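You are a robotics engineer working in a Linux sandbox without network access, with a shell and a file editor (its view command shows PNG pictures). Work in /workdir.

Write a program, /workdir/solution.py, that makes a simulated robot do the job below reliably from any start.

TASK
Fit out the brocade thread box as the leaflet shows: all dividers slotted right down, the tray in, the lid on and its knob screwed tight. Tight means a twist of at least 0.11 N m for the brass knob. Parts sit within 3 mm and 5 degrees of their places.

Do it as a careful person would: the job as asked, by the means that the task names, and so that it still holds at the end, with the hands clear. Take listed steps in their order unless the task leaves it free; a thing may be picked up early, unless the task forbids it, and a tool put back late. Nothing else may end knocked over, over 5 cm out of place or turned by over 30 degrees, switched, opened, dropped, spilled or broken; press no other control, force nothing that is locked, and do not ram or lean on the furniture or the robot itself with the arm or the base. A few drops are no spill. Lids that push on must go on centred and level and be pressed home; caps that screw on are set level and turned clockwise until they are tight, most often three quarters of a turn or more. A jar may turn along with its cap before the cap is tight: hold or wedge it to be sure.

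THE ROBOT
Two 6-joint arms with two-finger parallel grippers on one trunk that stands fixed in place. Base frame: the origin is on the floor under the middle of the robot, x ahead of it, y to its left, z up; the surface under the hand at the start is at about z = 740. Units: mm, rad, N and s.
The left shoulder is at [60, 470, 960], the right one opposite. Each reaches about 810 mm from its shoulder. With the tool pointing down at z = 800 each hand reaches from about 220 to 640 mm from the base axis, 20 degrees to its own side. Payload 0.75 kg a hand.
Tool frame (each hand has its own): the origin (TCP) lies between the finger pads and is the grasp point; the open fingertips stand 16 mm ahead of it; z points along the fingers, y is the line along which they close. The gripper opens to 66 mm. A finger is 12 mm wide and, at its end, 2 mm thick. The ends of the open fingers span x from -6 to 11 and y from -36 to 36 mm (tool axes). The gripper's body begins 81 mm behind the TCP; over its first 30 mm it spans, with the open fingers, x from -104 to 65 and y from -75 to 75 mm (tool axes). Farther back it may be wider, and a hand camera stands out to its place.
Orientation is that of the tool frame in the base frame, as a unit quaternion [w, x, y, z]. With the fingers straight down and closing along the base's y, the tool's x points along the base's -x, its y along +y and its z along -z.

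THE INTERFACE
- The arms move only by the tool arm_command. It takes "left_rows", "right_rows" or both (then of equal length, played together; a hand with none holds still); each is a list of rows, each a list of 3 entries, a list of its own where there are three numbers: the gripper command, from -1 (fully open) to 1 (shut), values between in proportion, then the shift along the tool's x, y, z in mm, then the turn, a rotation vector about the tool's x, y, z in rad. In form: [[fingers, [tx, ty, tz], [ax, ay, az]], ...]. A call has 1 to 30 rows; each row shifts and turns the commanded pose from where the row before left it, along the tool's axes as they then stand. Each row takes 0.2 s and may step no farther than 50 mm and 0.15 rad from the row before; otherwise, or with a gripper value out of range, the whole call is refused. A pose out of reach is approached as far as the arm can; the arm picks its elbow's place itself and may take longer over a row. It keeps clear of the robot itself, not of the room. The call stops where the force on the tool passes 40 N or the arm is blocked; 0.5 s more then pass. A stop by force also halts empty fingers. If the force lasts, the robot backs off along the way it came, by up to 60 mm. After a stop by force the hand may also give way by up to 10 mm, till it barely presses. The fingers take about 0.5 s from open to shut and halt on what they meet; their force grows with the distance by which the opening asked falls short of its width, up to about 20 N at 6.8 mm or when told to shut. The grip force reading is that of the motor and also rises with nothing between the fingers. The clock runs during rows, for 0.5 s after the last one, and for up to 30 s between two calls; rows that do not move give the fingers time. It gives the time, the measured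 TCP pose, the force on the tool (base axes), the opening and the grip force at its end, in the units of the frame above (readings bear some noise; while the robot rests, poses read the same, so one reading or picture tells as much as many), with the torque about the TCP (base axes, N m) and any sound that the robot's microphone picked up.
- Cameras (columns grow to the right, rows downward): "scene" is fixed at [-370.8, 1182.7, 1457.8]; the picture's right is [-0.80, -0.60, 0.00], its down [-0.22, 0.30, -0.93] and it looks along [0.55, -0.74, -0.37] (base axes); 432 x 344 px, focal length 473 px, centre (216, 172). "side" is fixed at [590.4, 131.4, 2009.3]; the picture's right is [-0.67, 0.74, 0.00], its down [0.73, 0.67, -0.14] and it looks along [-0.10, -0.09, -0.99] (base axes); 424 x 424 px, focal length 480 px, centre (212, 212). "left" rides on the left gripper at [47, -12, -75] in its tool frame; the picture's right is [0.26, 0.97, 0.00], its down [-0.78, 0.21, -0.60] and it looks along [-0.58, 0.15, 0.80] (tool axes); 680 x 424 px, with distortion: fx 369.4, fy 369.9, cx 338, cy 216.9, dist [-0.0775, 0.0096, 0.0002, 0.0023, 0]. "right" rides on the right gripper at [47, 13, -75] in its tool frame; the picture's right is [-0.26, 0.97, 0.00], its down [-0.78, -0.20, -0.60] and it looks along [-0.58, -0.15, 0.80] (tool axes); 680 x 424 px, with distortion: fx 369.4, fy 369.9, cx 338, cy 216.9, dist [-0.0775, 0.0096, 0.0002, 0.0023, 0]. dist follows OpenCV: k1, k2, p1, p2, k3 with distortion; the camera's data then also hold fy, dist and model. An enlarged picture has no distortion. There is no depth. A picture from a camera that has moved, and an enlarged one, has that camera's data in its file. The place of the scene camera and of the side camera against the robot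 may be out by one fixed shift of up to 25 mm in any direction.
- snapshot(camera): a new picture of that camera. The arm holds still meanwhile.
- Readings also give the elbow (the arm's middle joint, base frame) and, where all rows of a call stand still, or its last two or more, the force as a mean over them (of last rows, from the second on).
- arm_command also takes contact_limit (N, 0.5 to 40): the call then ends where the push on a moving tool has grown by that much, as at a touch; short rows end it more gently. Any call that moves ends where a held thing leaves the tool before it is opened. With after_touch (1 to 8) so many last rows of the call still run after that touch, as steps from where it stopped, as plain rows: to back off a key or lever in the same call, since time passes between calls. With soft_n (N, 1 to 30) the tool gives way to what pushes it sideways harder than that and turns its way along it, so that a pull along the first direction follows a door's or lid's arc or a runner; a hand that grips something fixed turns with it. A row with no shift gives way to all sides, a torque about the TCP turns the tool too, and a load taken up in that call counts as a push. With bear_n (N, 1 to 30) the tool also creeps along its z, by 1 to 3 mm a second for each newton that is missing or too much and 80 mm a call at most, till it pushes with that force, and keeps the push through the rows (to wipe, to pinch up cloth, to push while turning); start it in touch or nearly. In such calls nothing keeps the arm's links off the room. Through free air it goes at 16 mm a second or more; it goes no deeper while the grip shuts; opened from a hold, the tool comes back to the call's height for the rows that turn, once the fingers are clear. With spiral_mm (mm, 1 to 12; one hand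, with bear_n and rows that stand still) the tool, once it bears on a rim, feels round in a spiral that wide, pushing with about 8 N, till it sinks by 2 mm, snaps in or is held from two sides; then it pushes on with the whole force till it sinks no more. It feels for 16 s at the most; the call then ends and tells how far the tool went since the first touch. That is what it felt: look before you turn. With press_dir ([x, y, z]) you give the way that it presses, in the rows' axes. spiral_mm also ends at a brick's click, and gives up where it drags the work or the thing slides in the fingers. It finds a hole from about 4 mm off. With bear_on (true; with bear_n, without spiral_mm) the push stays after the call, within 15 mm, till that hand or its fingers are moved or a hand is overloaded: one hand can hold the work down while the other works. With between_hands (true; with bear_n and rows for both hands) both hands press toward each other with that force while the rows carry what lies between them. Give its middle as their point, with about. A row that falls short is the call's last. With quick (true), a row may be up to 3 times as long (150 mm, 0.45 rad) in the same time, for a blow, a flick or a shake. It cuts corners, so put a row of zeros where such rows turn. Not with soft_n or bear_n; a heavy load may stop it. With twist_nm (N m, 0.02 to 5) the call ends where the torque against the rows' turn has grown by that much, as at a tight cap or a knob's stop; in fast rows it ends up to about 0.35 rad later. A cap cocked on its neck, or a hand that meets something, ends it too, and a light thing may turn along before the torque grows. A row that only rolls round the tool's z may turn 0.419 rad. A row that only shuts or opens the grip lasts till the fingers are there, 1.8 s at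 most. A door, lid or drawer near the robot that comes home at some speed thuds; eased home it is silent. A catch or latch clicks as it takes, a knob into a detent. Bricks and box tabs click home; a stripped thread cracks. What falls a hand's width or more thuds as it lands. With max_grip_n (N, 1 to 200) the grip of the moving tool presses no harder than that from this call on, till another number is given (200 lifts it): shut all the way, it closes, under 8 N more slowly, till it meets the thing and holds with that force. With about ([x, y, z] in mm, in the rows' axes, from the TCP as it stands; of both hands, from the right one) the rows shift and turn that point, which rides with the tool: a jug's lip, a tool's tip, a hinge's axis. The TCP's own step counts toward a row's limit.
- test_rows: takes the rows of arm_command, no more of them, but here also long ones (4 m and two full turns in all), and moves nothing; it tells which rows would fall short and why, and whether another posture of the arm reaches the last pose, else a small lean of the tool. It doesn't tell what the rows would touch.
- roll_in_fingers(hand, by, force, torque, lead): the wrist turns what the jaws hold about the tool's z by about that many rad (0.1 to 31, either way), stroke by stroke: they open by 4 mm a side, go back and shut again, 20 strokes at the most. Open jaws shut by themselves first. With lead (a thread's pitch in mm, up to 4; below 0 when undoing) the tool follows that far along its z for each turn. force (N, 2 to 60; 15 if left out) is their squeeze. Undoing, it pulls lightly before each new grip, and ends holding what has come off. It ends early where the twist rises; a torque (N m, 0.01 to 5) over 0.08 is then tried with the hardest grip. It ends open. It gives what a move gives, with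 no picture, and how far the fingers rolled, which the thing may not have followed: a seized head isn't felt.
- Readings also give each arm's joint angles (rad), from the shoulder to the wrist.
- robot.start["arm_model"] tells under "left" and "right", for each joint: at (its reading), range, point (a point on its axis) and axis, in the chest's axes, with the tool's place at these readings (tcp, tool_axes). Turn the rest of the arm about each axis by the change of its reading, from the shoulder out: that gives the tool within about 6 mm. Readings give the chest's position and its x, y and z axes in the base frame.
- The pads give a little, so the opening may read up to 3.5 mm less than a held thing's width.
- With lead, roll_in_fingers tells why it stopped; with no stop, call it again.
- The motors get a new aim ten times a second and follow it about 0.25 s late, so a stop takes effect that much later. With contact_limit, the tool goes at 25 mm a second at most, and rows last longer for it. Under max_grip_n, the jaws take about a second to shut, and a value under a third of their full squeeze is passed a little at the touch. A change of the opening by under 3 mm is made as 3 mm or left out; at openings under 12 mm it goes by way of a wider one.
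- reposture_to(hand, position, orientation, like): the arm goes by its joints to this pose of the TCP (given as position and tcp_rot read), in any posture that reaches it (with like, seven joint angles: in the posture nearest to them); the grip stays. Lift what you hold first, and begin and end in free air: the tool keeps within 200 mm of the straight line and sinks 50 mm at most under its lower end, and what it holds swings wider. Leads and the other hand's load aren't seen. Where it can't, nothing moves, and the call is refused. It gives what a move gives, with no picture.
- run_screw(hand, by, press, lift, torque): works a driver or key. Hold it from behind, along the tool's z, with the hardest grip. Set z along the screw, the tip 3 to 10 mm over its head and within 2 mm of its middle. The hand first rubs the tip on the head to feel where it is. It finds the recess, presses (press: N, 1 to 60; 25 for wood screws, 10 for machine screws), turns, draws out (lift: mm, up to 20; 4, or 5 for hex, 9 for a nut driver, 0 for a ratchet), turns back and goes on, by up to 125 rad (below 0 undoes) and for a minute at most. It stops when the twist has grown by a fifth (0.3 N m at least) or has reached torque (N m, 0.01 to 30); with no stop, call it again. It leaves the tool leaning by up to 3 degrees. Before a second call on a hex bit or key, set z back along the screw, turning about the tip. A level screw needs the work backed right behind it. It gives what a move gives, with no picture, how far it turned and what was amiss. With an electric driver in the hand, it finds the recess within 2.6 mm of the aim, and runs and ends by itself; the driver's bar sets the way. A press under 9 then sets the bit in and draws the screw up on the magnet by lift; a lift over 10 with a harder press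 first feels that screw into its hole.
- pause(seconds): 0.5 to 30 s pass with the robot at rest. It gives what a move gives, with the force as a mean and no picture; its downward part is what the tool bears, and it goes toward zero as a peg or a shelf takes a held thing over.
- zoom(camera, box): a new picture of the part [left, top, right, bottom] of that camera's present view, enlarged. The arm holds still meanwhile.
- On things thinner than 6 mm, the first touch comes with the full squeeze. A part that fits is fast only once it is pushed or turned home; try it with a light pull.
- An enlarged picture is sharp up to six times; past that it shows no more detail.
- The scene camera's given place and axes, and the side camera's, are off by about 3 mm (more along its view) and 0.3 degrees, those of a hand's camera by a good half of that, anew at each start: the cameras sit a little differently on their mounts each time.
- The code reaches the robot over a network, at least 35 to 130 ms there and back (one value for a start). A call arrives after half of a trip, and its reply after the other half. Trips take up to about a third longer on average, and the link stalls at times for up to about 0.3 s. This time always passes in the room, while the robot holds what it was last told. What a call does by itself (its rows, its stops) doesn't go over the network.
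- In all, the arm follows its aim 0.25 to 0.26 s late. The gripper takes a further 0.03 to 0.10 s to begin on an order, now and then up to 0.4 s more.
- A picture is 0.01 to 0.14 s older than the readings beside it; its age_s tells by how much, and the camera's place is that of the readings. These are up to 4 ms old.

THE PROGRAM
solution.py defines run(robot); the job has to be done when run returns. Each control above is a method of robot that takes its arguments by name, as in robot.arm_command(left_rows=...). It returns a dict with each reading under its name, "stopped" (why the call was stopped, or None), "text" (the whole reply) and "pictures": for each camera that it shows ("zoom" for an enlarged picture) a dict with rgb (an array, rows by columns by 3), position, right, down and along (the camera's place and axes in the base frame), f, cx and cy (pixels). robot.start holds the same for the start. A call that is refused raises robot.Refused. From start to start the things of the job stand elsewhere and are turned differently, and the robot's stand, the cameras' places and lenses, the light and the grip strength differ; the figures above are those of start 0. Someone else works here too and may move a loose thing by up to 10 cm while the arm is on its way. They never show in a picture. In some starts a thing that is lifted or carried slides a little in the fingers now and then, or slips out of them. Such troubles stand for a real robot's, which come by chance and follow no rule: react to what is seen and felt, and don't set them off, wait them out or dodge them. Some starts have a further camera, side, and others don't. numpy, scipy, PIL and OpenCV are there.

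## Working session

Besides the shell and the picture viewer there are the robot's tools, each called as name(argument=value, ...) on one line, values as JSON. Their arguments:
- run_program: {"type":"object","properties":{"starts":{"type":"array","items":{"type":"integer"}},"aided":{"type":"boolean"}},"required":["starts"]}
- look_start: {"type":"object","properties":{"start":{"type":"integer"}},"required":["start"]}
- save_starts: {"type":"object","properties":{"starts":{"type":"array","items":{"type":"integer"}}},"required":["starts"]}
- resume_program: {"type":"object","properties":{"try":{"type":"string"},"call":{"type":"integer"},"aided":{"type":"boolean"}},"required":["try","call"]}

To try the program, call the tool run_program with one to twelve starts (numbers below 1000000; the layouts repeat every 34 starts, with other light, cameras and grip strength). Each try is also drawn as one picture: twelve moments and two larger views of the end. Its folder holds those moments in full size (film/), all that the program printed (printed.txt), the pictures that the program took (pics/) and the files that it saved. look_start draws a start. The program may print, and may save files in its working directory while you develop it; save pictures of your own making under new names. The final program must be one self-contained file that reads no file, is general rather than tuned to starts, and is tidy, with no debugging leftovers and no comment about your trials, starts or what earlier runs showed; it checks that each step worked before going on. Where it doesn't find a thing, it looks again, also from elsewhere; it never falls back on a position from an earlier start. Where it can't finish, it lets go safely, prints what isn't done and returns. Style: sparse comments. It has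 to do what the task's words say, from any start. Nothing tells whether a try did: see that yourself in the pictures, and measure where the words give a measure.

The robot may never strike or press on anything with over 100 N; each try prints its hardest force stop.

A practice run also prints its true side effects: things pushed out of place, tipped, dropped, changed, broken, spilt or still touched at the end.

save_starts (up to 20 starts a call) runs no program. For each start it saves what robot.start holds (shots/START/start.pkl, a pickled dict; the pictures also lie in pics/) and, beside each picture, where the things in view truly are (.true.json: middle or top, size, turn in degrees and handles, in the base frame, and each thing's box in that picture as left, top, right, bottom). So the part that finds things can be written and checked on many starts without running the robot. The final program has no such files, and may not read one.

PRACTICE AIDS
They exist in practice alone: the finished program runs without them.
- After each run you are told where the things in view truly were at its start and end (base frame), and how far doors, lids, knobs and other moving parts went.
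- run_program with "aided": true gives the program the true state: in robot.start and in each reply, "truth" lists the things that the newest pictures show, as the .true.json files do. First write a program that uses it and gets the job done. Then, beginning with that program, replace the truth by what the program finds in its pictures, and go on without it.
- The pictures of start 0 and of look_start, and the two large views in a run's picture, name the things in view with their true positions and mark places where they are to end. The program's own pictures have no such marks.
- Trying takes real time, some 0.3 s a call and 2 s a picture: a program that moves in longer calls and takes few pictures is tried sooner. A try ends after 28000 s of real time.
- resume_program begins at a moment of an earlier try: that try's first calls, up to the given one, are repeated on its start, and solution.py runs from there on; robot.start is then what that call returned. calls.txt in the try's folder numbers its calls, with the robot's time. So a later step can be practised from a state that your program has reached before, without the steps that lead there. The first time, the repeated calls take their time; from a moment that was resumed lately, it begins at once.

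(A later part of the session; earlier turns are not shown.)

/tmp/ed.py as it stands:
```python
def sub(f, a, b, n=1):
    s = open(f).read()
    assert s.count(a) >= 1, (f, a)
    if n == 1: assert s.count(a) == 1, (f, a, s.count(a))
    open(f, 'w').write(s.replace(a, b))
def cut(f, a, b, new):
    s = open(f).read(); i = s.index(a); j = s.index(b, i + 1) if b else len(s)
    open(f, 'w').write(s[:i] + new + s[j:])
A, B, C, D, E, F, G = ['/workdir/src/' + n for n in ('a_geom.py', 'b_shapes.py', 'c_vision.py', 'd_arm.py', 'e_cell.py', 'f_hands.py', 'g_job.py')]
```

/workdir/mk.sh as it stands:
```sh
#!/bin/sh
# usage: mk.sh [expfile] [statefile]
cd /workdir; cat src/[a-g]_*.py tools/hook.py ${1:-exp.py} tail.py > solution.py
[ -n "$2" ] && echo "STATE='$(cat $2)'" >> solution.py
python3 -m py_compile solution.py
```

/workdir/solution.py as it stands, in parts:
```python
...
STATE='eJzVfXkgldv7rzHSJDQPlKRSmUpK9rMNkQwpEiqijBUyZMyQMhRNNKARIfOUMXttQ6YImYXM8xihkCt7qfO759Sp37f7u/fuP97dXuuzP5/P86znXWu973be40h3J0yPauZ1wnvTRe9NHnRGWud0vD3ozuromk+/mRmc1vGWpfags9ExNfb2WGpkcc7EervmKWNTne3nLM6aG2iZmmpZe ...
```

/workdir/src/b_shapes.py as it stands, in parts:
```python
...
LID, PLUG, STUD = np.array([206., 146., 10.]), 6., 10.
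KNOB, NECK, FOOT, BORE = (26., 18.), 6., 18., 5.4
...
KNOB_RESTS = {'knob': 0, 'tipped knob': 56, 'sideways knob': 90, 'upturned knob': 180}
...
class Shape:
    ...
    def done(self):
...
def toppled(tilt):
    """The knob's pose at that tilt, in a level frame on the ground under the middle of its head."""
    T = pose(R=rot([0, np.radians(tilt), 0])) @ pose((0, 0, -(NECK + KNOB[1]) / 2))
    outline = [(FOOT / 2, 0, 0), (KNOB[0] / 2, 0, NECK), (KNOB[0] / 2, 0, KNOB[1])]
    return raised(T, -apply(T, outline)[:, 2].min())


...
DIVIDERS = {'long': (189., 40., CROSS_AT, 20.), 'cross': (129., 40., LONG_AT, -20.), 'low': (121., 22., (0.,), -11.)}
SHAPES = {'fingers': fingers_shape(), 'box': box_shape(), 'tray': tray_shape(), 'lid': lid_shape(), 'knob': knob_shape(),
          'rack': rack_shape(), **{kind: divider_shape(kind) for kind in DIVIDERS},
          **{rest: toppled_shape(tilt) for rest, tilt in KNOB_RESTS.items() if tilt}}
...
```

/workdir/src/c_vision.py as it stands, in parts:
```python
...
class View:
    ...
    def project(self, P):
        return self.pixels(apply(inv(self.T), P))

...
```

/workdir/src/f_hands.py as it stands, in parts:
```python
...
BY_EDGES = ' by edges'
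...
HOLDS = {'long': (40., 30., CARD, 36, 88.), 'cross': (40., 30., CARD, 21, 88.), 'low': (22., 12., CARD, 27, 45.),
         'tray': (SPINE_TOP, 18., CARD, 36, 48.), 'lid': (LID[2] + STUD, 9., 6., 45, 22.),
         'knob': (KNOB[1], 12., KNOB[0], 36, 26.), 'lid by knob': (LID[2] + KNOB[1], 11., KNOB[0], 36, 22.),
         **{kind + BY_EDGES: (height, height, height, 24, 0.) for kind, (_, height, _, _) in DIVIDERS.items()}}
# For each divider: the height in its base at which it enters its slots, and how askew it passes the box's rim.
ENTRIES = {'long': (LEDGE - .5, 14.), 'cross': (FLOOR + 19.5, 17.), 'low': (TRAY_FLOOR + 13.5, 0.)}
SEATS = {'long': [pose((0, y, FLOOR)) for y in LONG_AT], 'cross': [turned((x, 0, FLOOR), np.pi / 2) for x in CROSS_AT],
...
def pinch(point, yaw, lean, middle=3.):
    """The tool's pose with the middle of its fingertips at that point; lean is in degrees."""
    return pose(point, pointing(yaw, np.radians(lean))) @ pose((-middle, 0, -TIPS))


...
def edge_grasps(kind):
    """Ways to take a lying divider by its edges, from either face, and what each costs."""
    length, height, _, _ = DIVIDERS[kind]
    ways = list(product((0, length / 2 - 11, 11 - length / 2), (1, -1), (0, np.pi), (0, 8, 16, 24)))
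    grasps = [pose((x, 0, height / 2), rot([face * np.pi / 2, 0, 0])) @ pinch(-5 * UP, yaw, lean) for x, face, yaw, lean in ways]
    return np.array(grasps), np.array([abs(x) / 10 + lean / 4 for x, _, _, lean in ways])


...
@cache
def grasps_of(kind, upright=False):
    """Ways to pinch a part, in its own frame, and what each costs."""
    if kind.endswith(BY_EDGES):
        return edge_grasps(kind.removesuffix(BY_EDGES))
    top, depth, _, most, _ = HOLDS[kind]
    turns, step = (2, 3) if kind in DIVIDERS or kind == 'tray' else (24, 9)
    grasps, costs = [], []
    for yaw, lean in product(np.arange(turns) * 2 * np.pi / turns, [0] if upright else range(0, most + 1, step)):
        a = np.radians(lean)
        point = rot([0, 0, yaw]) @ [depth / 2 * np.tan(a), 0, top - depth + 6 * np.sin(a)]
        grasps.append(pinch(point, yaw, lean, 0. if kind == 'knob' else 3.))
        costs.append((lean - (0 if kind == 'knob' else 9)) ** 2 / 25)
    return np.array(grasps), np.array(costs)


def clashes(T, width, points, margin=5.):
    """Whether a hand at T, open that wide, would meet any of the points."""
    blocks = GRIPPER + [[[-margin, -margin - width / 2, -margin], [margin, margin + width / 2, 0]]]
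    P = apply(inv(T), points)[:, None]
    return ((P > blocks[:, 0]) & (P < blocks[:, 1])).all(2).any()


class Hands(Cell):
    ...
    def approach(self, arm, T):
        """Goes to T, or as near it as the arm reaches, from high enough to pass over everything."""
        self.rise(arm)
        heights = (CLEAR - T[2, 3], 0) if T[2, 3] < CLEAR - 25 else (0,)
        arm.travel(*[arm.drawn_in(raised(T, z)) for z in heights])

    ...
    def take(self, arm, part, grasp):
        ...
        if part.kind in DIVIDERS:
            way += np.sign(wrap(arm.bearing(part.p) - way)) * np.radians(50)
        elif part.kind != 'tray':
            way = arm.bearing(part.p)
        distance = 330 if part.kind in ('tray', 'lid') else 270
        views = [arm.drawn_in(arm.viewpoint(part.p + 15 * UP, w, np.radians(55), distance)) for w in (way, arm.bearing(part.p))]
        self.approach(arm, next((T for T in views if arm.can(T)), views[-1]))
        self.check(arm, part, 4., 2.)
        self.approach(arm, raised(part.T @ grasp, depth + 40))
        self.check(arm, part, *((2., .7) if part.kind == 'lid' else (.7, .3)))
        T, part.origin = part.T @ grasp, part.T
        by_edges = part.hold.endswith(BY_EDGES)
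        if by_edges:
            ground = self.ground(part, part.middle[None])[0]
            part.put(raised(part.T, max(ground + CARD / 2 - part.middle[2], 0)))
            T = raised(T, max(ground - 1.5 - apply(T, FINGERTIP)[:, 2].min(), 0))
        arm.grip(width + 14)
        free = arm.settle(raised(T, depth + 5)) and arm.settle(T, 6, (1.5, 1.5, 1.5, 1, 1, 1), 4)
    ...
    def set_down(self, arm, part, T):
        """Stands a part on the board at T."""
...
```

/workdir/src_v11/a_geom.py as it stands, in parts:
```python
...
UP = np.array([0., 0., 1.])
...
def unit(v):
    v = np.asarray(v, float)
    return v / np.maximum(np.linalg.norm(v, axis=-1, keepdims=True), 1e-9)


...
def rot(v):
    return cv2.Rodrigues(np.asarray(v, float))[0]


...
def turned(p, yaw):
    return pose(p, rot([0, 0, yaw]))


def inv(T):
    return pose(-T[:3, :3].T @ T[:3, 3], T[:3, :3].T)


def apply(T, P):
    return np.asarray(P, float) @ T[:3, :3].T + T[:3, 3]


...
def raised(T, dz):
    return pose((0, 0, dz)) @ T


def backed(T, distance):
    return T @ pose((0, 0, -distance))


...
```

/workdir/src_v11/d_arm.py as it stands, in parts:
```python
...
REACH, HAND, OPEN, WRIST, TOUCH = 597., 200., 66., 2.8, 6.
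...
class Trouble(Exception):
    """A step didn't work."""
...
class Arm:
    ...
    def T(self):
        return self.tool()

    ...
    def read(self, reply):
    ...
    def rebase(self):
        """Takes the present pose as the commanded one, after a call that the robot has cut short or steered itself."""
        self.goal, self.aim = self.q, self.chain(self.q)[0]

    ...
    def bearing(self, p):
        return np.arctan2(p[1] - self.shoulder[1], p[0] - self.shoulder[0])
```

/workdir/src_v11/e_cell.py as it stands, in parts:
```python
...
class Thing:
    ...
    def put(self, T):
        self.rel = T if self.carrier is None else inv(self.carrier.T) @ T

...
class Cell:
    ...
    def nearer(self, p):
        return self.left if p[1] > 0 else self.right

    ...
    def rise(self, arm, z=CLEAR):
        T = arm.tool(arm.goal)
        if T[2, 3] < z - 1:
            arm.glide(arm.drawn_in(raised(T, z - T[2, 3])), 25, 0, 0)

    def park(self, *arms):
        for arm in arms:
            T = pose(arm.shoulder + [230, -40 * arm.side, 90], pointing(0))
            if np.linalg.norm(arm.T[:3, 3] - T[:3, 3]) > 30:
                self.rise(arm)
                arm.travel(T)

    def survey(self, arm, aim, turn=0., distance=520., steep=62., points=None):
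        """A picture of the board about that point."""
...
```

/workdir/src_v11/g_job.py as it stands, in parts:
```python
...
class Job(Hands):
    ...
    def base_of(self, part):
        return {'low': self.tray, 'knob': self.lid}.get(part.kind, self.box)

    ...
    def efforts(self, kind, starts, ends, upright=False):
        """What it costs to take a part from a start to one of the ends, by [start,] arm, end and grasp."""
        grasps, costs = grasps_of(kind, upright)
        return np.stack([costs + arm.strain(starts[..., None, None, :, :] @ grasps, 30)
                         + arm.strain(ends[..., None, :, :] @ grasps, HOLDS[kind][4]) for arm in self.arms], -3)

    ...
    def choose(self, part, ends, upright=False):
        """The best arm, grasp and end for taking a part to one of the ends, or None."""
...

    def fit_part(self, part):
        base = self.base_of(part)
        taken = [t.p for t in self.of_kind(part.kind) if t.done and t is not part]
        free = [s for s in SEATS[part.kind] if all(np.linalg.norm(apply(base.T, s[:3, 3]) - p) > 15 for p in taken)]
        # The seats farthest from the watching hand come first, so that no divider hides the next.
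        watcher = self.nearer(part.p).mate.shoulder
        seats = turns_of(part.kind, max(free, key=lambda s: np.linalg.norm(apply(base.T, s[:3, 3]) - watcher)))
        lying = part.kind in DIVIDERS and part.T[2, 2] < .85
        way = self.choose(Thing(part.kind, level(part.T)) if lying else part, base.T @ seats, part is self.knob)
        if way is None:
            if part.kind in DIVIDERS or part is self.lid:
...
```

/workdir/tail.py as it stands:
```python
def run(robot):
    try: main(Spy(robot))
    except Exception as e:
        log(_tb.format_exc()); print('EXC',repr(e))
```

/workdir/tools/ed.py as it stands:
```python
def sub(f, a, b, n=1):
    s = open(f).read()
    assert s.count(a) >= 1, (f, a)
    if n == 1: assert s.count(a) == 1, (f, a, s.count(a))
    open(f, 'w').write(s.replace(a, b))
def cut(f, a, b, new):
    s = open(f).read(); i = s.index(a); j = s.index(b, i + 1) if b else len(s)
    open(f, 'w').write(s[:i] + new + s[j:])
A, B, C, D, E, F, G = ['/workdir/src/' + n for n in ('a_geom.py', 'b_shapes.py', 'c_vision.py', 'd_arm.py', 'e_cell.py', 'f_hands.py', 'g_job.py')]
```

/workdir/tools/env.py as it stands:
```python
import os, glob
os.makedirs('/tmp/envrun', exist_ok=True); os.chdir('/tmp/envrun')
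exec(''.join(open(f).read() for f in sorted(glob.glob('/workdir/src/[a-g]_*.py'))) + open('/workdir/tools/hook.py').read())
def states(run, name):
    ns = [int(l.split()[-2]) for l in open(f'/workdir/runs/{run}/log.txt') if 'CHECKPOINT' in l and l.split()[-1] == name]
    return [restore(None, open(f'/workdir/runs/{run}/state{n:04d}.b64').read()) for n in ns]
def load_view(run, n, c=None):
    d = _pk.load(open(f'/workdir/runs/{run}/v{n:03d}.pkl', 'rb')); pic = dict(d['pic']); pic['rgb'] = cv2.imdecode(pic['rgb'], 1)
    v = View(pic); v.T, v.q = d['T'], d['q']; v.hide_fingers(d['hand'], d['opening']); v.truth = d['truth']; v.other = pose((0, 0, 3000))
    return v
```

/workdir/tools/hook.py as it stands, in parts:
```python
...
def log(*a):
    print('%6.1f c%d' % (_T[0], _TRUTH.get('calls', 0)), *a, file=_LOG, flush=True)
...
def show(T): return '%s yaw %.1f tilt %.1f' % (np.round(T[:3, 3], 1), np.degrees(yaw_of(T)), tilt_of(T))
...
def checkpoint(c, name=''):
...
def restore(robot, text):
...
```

View /tmp/m.png

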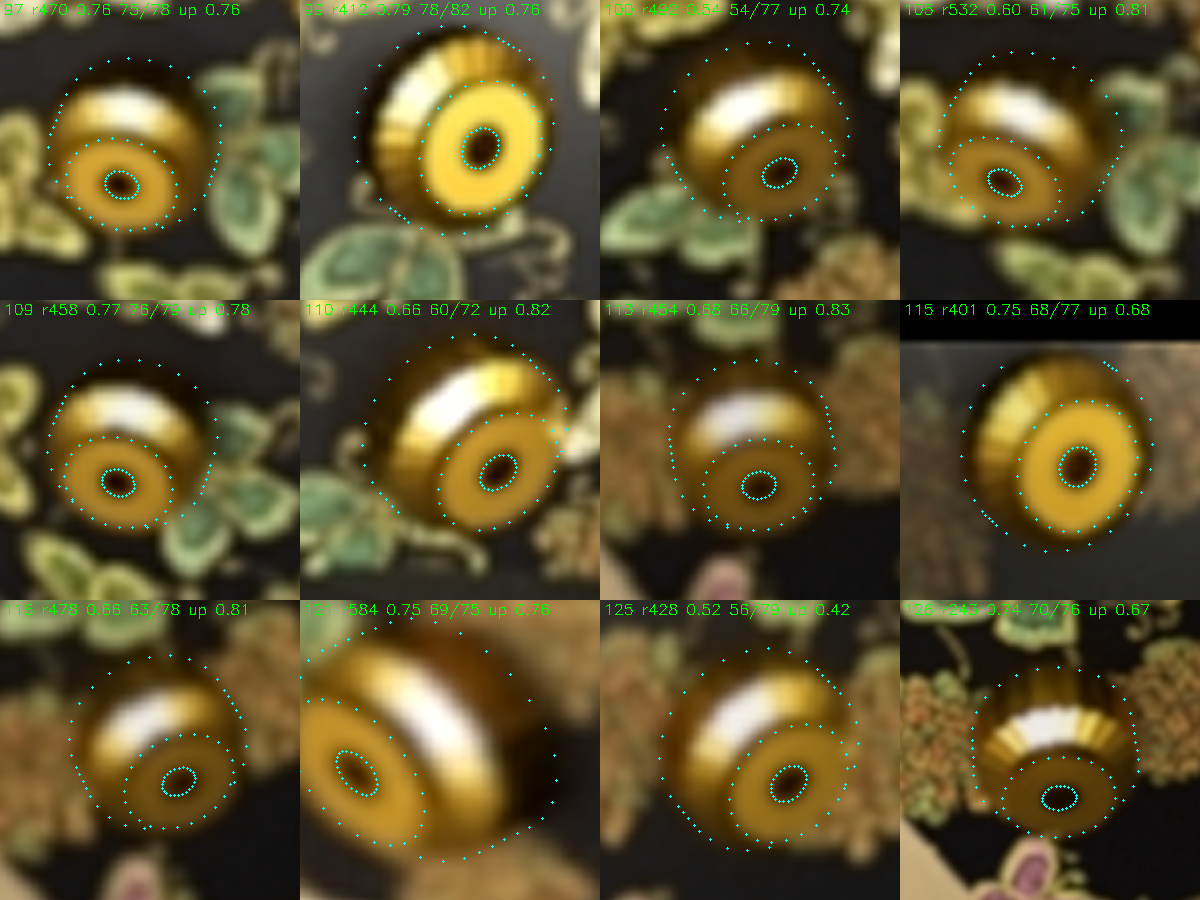

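```bash
cd /workdir && python3 - <<'E'
import sys; sys.path.insert(0, 'tools')
from ed import *
sub(F, '''         'knob': (KNOB[1], 12., KNOB[0], 36, 26.), 'lid by knob': (LID[2] + KNOB[1], 11., KNOB[0], 36, 22.),
''', '''         'knob': (KNOB[1], 12., KNOB[0], 36, 26.), 'lid by knob': (LID[2] + KNOB[1], 11., KNOB[0], 36, 22.),
         'tipped knob': (18., 13., KNOB[0], 36, 26.), 'sideways knob': (18., 14., KNOB[0], 36, 26.),
         'upturned knob': (12., 9.5, KNOB[0], 36, 26.),
''')
sub(F, '''# For each divider: the height in its base''', '''# How far the hand can lean over flat ground, toward its camera and away from it.
LEANS = (45, -36)
# For each divider: the height in its base''')
cut(F, '''@cache
def grasps_of''', '''def clashes(''', '''@cache
def grasps_of(kind, upright=False):
    """Ways to pinch a part, in its own frame, and what each costs; upright keeps to those for standing the knob up."""
    if kind.endswith(BY_EDGES):
        return edge_grasps(kind.removesuffix(BY_EDGES))
    top, depth, _, most, _ = HOLDS[kind]
    turns, step = (2, 3) if kind in DIVIDERS or kind == 'tray' else (2 if KNOB_RESTS.get(kind) else 24, 9)
    ways = product(np.arange(turns) * 2 * np.pi / turns, [0] if upright else range(0, most + 1, step))
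    if upright and KNOB_RESTS.get(kind):
        ways = zip((np.pi, 0), LEANS)
    grasps, costs = [], []
    for yaw, lean in ways:
        a = np.radians(lean)
        point = rot([0, 0, yaw]) @ [depth / 2 * np.tan(a), 0, top - depth + 6 * abs(np.sin(a))]
        grasps.append(pinch(point, yaw, lean, 0. if kind in KNOB_RESTS else 3.))
        costs.append((lean - (0 if kind in KNOB_RESTS else 9)) ** 2 / 25)
    return np.array(grasps), np.array(costs)


''')
sub(F, '''        self.approach(arm, raised(part.T @ grasp, depth + 40))
''', '''        back = 30 * (part is self.knob)
        self.approach(arm, backed(raised(part.T @ grasp, depth + 40 - back), back))
''')
sub(G, '''    def fit_part(self, part):
        base = self.base_of(part)
''', '''    def right_knob(self, knob):
        """Turns a toppled knob to its next resting state and sets it on the lid, or only moves it to where that can be done."""
        tilt = KNOB_RESTS[knob.hold]
        spots = [apply(self.lid.T, (x, y, LID[2])) for x, y in product((-70, -42, 0, 42, 70), (-42, 0, 42)) if x or y]
        places = np.array([turned(p, yaw) for p, yaw in product(spots, np.arange(12) * np.pi / 6)])
        turn = toppled(max(tilt - LEANS[0] + LEANS[1], 0)) @ inv(toppled(tilt))
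        ends, then = places @ turn, 'sideways knob' if tilt > 90 else 'knob'
        way = self.choose(knob, ends, True)
        if way is None:
            costs = self.efforts(knob.hold, places, places[:, None] @ turn, True).min((1, 2, 3))
            ends, then = places[costs < costs.min() + 10], knob.hold
            way = self.choose(knob, ends)
        if way is None:
            raise Trouble('the toppled knob is out of reach')
        arm, grasp, i = way
        self.park(arm.mate)
        self.take(arm, knob, grasp)
        change = toppled(tilt) @ inv(toppled(KNOB_RESTS[then]))
        knob.hold, knob.shape, knob.rel = then, SHAPES[then], knob.rel @ change
        self.set_down(arm, knob, ends[i] @ change)

    def fit_part(self, part):
        base = self.base_of(part)
''')
open('exp_right.py', 'w').write('''def ktruth(c):
    for cam in ('scene', 'right', 'left'):
        t = [a for a in c.robot.snapshot(camera=cam).get('truth') or [] if a['name'] == 'brass knob']
        if t: return t[0]
def photos(c, p):
    ns = []
    for arm in c.arms:
        for turn, steep, d in ((-25, 70, 280), (25, 50, 280), (0, 62, 520))[:3 if arm is c.nearer(p) else 1]:
            try: ns.append(c.survey(arm, p - unit((p - arm.shoulder) * [1, 1, 0]) * 0, turn, d, steep, p + 30 * np.r_[np.eye(3), -np.eye(3)] if d < 500 else None).n)
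            except Trouble as e: log('no view', e)
    log('PHOTOS', c.knob.hold, show(c.knob.T), ns, ktruth(c))
def main(robot):
    c = restore(robot, STATE)
    for a in c.arms: a.__dict__.setdefault('gentle', False); a.read(robot.start); a.rebase(); a.width = OPEN
    knob = c.knob
    for a in c.arms: c.rise(a)
    t = ktruth(c); log(t)
    p = np.r_[np.array(t['centre'][:2]) - [3, 2], c.lid.p[2] + LID[2]]
    knob.hold = 'upturned knob'; knob.shape = SHAPES[knob.hold]
    knob.put(turned(p, c.nearer(p).bearing(p) + np.pi / 2))
    photos(c, p)
    for k in range(4):
        if knob.hold == 'knob': break
        c.right_knob(knob)
        log('AFTER', knob.hold, show(knob.T), ktruth(c))
        photos(c, knob.p)
        checkpoint(c, 'righted')
''')
E
./mk.sh exp_right.py runs/065_start169/state0533.b64 && cat > /tmp/t.py <<'E'
exec(open('/workdir/tools/env.py').read())
for run in ('065_start169', '065_start165', '065_start174', '065_start170', '065_start171'):
    c = states(run, 'knob')[0]
    class Done(Exception): pass
    def take(arm, part, grasp): raise Done((arm.name, np.round((part.T @ grasp)[:3, 2], 2)))
    c.take = take; c.park = lambda *a: None
    knob = c.knob
    for hold in list(KNOB_RESTS)[1:]:
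        out = []
        for off in ((0, -42), (40, 10), (-30, 40), (70, 50)):
            for yaw in (0, 1, 2, 3, 4, 5):
                knob.hold, knob.shape = hold, SHAPES[hold]; knob.put(turned(c.lid.p + np.r_[off, 10], yaw))
                try: c.right_knob(knob)
                except Done as d: out.append(d.args[0][0][0].upper() if -.82 < d.args[0][1][2] else d.args[0][0][0])
                except Trouble: out.append('-')
            out.append(' ')
        print(run, c.lid.p.round(), hold, ''.join(out))
E
python3 /tmp/t.py
```

```text
065_start169 [340.  12. 817.] tipped knob rLlRrR lLlRrR LLlRLR lLlllR 
065_start169 [340.  12. 817.] sideways knob rLlRrR lLlRrR LLlRrR lllllR 
065_start169 [340.  12. 817.] upturned knob rLlRrR lLlRrR LllRrl llllll 
065_start165 [316. -45. 816.] tipped knob RLRRrR rLrRrR RLlRLR lLllrl 
065_start165 [316. -45. 816.] sideways knob RLRRrR rLlRrR RLlLLR lrllrl 
065_start165 [316. -45. 816.] upturned knob RLRLrR rLlRrR RrlLrl lrllrl 
065_start174 [376.  20. 817.] tipped knob rLlRrR lLlRll LLlRLR lLlLll 
065_start174 [376.  20. 817.] sideways knob rLlRrR lLlRll LLlRLR lllLll 
065_start174 [376.  20. 817.] upturned knob rLlRrR lllRll LLlRLR llllll 
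065_start170 [347. -16. 818.] tipped knob RLRRrR rLlRrR LrlRLR lLlRll 
065_start170 [347. -16. 818.] sideways knob RLRRrR rLlRrR LrlRrR lllRll 
065_start170 [347. -16. 818.] upturned knob RLRRrR rLlRrl LrlRrl lllRll 
065_start171 [393.  43. 817.] tipped knob lLlRrR lLlLLR LLlLLR lLlLLl 
065_start171 [393.  43. 817.] sideways knob lLlRrR lLlLLR LLlLLR lLlLLl 
065_start171 [393.  43. 817.] upturned knob lLlRrR lLlLLl LLlLll llllll 
```

resume_program(try="065_start169", call=571, aided=true)

```text
start 169: the program ran to its end; ended at 1224 s after 63 calls; force stops 0; side effects: none; picture: runs/073_start169/film.png
truly, at the start (base frame, mm): low divider middle [315.0, 250.0, 757.0], turned -90.0 degrees; cross divider middle [355.0, 250.0, 766.0], turned -90.0 degrees; low divider middle [395.0, 250.0, 757.0], turned -90.0 degrees; cross divider middle [435.0, 250.0, 766.0], turned -90.0 degrees; long divider middle [475.0, 250.0, 766.0], turned -90.0 degrees; low divider middle [515.0, 250.0, 757.0], turned -90.0 degrees; cross divider middle [555.0, 250.0, 766.0], turned -90.0 degrees; long divider middle [595.0, 250.0, 766.0], turned -90.0 degrees; lift-out tray middle [349.0, -290.0, 759.0], turned -69.0 degrees; brocade lid middle [545.0, -270.0, 768.0], turned -92.0 degrees; brass knob middle [301.0, -143.0, 755.0], turned 19.0 degrees; brocade thread box middle [475.0, -10.0, 785.0], turned -90.0 degrees; cartonnage board middle [455.0, -10.0, 749.0], turned -90.0 degrees
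truly, at the end (base frame, mm): low divider middle [327.0, -25.0, 804.0], turned -24.0 degrees; cross divider middle [325.0, -26.0, 770.0], turned -24.0 degrees; low divider middle [346.0, 18.0, 804.0], turned -25.0 degrees; cross divider middle [345.0, 17.0, 770.0], turned -24.0 degrees; long divider middle [325.0, 26.0, 770.0], turned -114.0 degrees; low divider middle [365.0, 61.0, 804.0], turned -24.0 degrees; cross divider middle [364.0, 60.0, 770.0], turned -24.0 degrees; long divider middle [364.0, 8.0, 770.0], turned -114.0 degrees; lift-out tray middle [346.0, 18.0, 803.0], turned 66.0 degrees; brocade lid middle [345.0, 18.0, 828.0], turned -114.0 degrees; brass knob middle [328.0, 100.0, 842.0], turned 122.0 degrees; brocade thread box middle [345.0, 17.0, 785.0], turned -114.0 degrees; cartonnage board middle [459.0, -10.0, 749.0], turned -91.0 degrees; thread box leaflet middle [773.0, -38.0, 873.0], turned -89.0 degrees
EXC Lost('the knob is not where it was')
```

```bash
cd /workdir && grep -v "   settle" runs/073_start169/log.txt | cut -c1-330 | head -60
```

```text
   0.0 c534 {'name': 'brass knob', 'centre': [346.0, -24.0, 838.0], 'size': [26.0, 26.0, 18.0], 'yaw': -89.0, 'tilt': 180, 'foot_top_z': [829.0, 847.0]}
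1133.6 c550 PHOTOS upturned knob [343.  -26.  827.2] yaw 147.5 tilt 0.0 [93, 94, 95, 96] {'name': 'brass knob', 'centre': [346.0, -24.0, 838.0], 'size': [26.0, 26.0, 18.0], 'yaw': -89.0, 'tilt': 180, 'foot_top_z': [829.0, 847.0]}
1133.6 c550 ===== knob right cost 60.7 lean 36
1137.1 c553   fit v097 upturned knob 0.57/56/82 [341.1 -27.3 826.3] yaw 147.7 tilt 0.1 step [ 0.9  2.1 -1. ] [-0.1  0.   0.3] 
1142.7 c556   fit v098 upturned knob 0.54/39/63 [341.2 -27.6 823.7] yaw 147.7 tilt 0.1 step [-0.3 -0.4 -3.5] [ 0.  -0.1  0. ] 
1157.6 c562 at grasp [0.3 0.  0.9] [ 0.  -0.2 -0. ]
1158.7 c563 shut 24.9 [-1.2 -3.  -0.2]
1161.2 c564 lift 24.9 [-2.6  1.6  4.4] [-0.3  0.  -0.1] [-0.8 -3.3 -1.8]
1179.7 c573 AFTER sideways knob [328.8  95.3 828.2] yaw 30.2 tilt 0.0 {'name': 'brass knob', 'centre': [328.0, 100.0, 842.0], 'size': [26.0, 26.0, 18.0], 'yaw': 122.0, 'tilt': 90, 'foot_top_z': [823.0, 860.0]}
1209.1 c589 PHOTOS sideways knob [328.8  95.3 828.2] yaw 30.2 tilt 0.0 [99, 100, 101, 102] {'name': 'brass knob', 'centre': [328.0, 100.0, 842.0], 'size': [26.0, 26.0, 18.0], 'yaw': 122.0, 'tilt': 90, 'foot_top_z': [823.0, 860.0]}
1209.1 c589 CHECKPOINT 589 righted
1209.1 c589 ===== knob left cost 60.2 lean 36
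1218.6 c593   fit v103 sideways knob 0.57/44/61 [334.3  93.2 828.3] yaw 32.5 tilt 0.1 step [ 3.8 -4.5  0.1] [-0.  -0.1  2.4] 
1224.0 c596   fit v104 sideways knob 0.33/13/32 [331.5  94.  827.6] yaw 32.4 tilt 0.2 step [-2.   2.9  0.4] [ 0.1  0.1 -0.1] 
1224.0 c596 Traceback (most recent call last):
  File "solution.py", line 2346, in run
    try: main(Spy(robot))
         ~~~~^^^^^^^^^^^^
  File "solution.py", line 2341, in main
    c.right_knob(knob)
    ~~~~~~~~~~~~^^^^^^
  File "solution.py", line 2071, in right_knob
    self.take(arm, knob, grasp)
    ~~~~~~~~~^^^^^^^^^^^^^^^^^^
  File "solution.py", line 1375, in take
    self.check(arm, part, *((2., .7) if part.kind == 'lid' else (.7, .3)))
    ~~~~~~~~~~^^^^^^^^^^^^^^^^^^^^^^^^^^^^^^^^^^^^^^^^^^^^^^^^^^^^^^^^^^^^
  File "solution.py", line 1354, in check
    raise Lost(f'the {part.kind} is not where it was')
<run_path>.Lost: the knob is not where it was
```

```bash
cd /workdir && cat > /tmp/m2.py <<'E'
import cv2, numpy as np, sys
ims = [cv2.resize(cv2.imread(f'{sys.argv[1]}/v{int(n):03d}.jpg'), (450, 280)) for n in sys.argv[2:]]
for im, n in zip(ims, sys.argv[2:]): cv2.putText(im, n, (3, 16), 0, .6, (0, 255, 0), 2)
while len(ims) % 3: ims.append(ims[0] * 0)
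cv2.imwrite('/tmp/m.png', np.vstack([np.hstack(ims[i:i + 3]) for i in range(0, len(ims), 3)]))
E
cp /tmp/m2.py tools/jpg.py; python3 tools/jpg.py runs/073_start169 93 94 96 97 98 99 100 102 103 104
```

```text
(no output)
```

View /tmp/m.png

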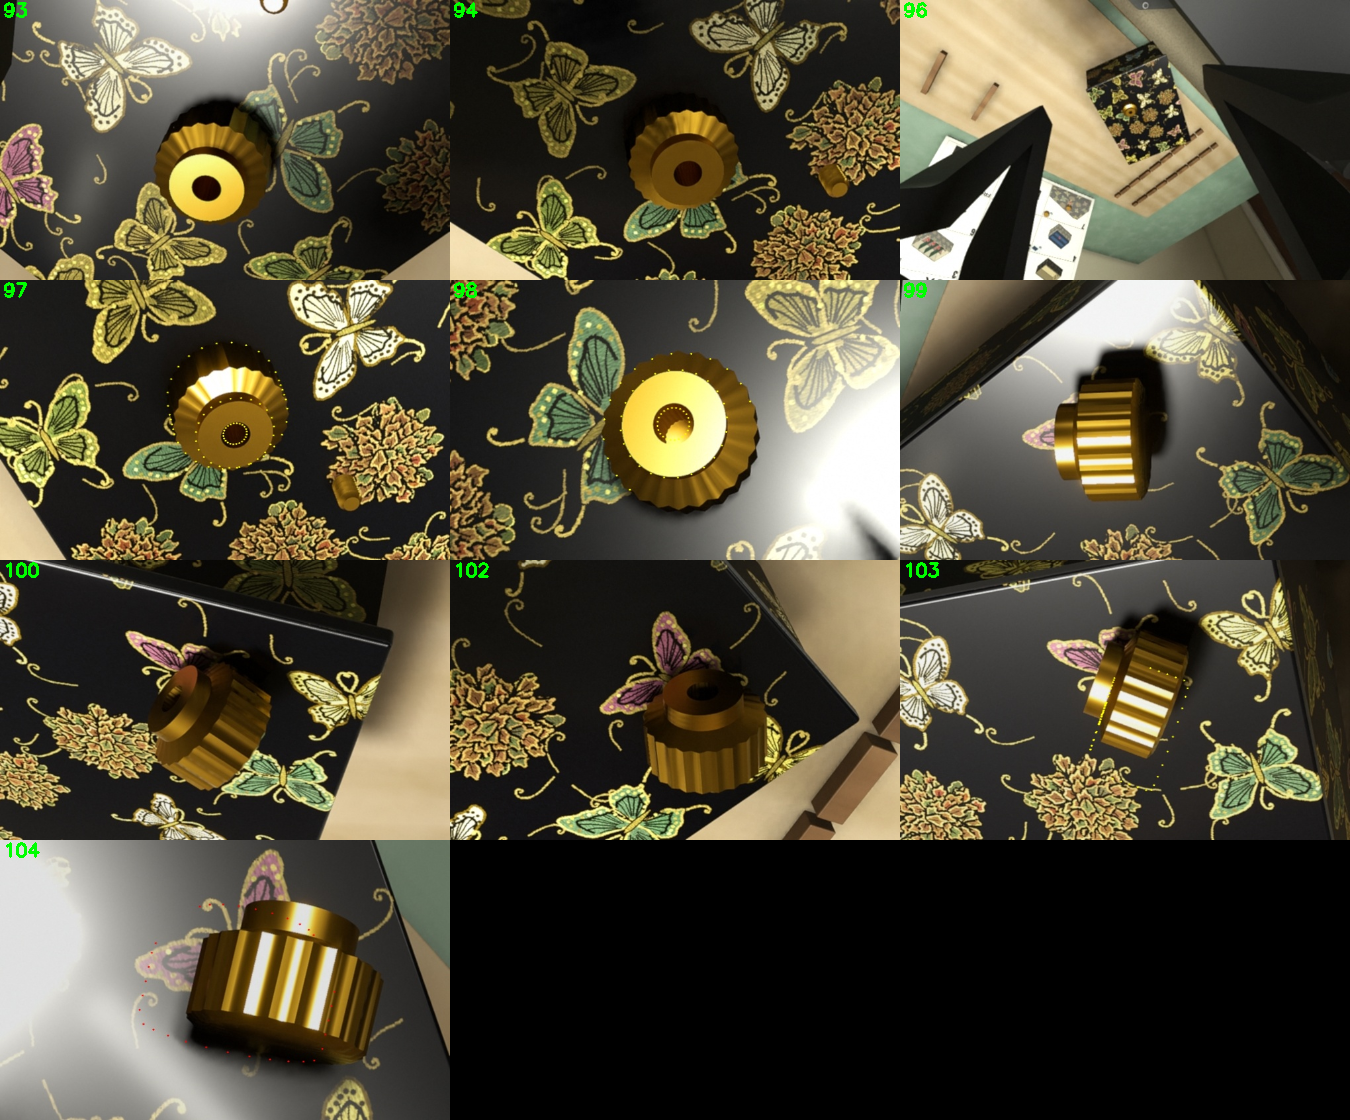

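```bash
cd /workdir && cat > /tmp/br.py <<'E'
exec(open('/workdir/tools/env.py').read())
ims = []
for run, ns in (('073_start169', (93, 97, 98, 99, 100, 102, 104, 101)), ('065_start165', (109, 113, 126, 3))):
    for n in ns:
        v = load_view(run, n); s = v.smooth
        L = np.log(s + 4); y = (L[..., 0] + L[..., 1]) / 2 - L[..., 2]
        m = cv2.applyColorMap(np.uint8(np.clip(y / 2.5, 0, 1) * 255), cv2.COLORMAP_JET)
        ims.append(np.hstack([cv2.resize(v.rgb[:, :, ::-1].astype(np.uint8), (330, 206), interpolation=cv2.INTER_AREA), cv2.resize(m, (330, 206), interpolation=cv2.INTER_AREA)]))
print(v.rgb.shape, load_view('073_start169', 93).rgb.shape)
cv2.imwrite('/tmp/m.png', np.vstack([np.hstack(ims[i:i + 2]) for i in range(0, len(ims), 2)]))
E
python3 /tmp/br.py
```

```text
(424, 680, 3) (423, 680, 3)
```

View /tmp/m.png

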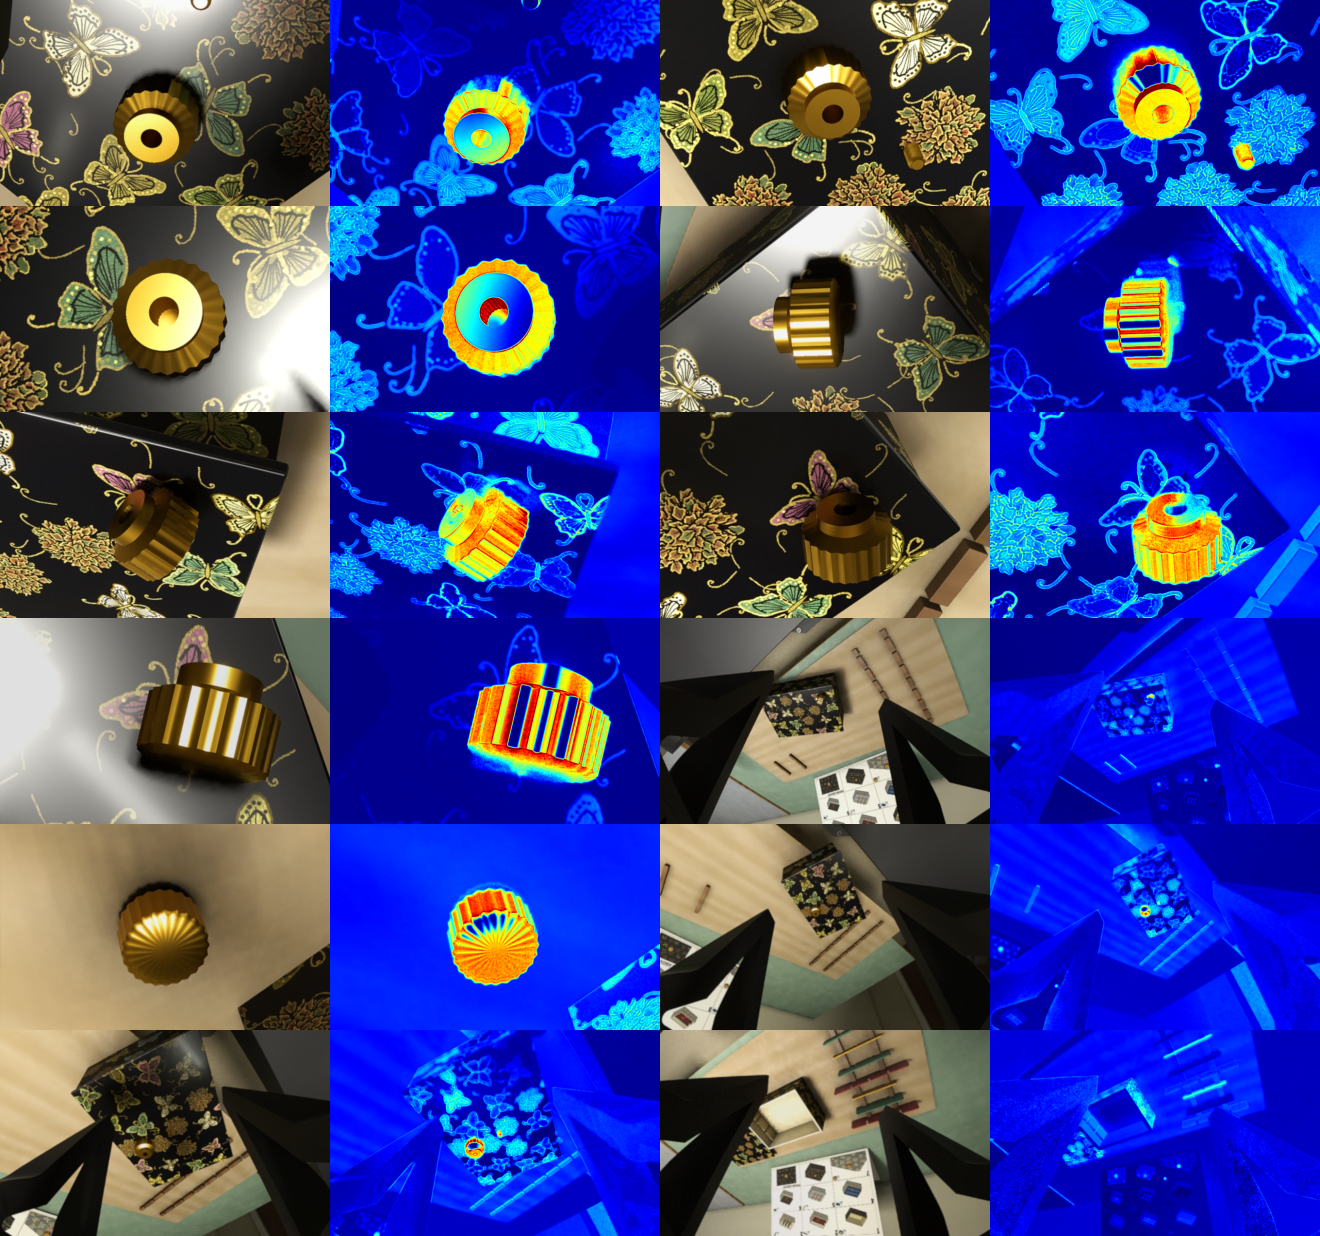

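```bash
cd /workdir && cat > /tmp/st.py <<'E'
exec(open('/workdir/tools/env.py').read())
import re
def yel(v):
    L = np.log(v.smooth + 4); return (L[..., 0] + L[..., 1]) / 2 - L[..., 2]
for f in sorted(glob.glob('/workdir/runs/065*/log.txt') + glob.glob('/workdir/runs/051*/log.txt')):
    run = f.split('/')[-2]; L = open(f).read()
    if 'knob\n' not in L: continue
    tail = L[re.search(r'CHECKPOINT \d+ knob', L).start():]
    m = re.search(r'fit v(\d+) knob \S+ \[(.*?)\]', tail); l = re.search(r'fit v(\d+) lid', tail)
    if not m: continue
    v = load_view(run, int(m.group(1))); p = np.array(m.group(2).split(), float)
    y = yel(v); u = v.project(p + 13 * UP); r = 11 * v.f[0] / np.linalg.norm(v.T[:3, 3] - p)
    Y, X = np.mgrid[:v.h, :v.w]; d = np.hypot(X - u[0], Y - u[1])
    s = 'knob %s board %.2f' % (np.percentile(y[d < r], [10, 30, 50, 85]), np.median(y[d > 2 * r]))
    if l:
        w = load_view(run, int(l.group(1))); y = cv2.blur(yel(w), (5, 5)); 
        s += ' lid %s' % np.percentile(y[w.hidden == 0], [90, 97, 99])
    print(run[4:], s)
E
python3 /tmp/st.py
```

```text
start164 knob [0.01 0.88 1.47 1.67] board 0.33 lid [0.38 0.59 0.84]
start165 knob [0.7  1.54 1.74 1.91] board 0.40
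start166 knob [0.63 1.46 1.66 1.86] board 0.39 lid [0.41 0.58 0.67]
start167 knob [0.41 1.27 1.46 1.64] board 0.23 lid [0.28 0.46 0.69]
start168 knob [0.03 0.98 1.51 1.73] board 0.39 lid [0.41 0.52 0.64]
start169 knob [0.57 1.43 1.62 1.81] board 0.35
start170 knob [0.63 1.43 1.6  1.81] board 0.36 lid [0.39 0.53 0.72]
start171 knob [1.11 1.63 1.75 1.96] board 0.43 lid [0.46 0.65 0.79]
start172 knob [0.   0.37 1.36 1.68] board 0.34 lid [0.39 0.65 0.85]
start173 knob [0.11 1.27 1.52 1.71] board 0.29 lid [0.32 0.49 0.6 ]
start174 knob [0.38 1.38 1.55 1.74] board 0.36 lid [0.41 0.61 0.86]
start175 knob [1.07 1.43 1.6  1.76] board 0.27 lid [0.3  0.37 0.46]
```

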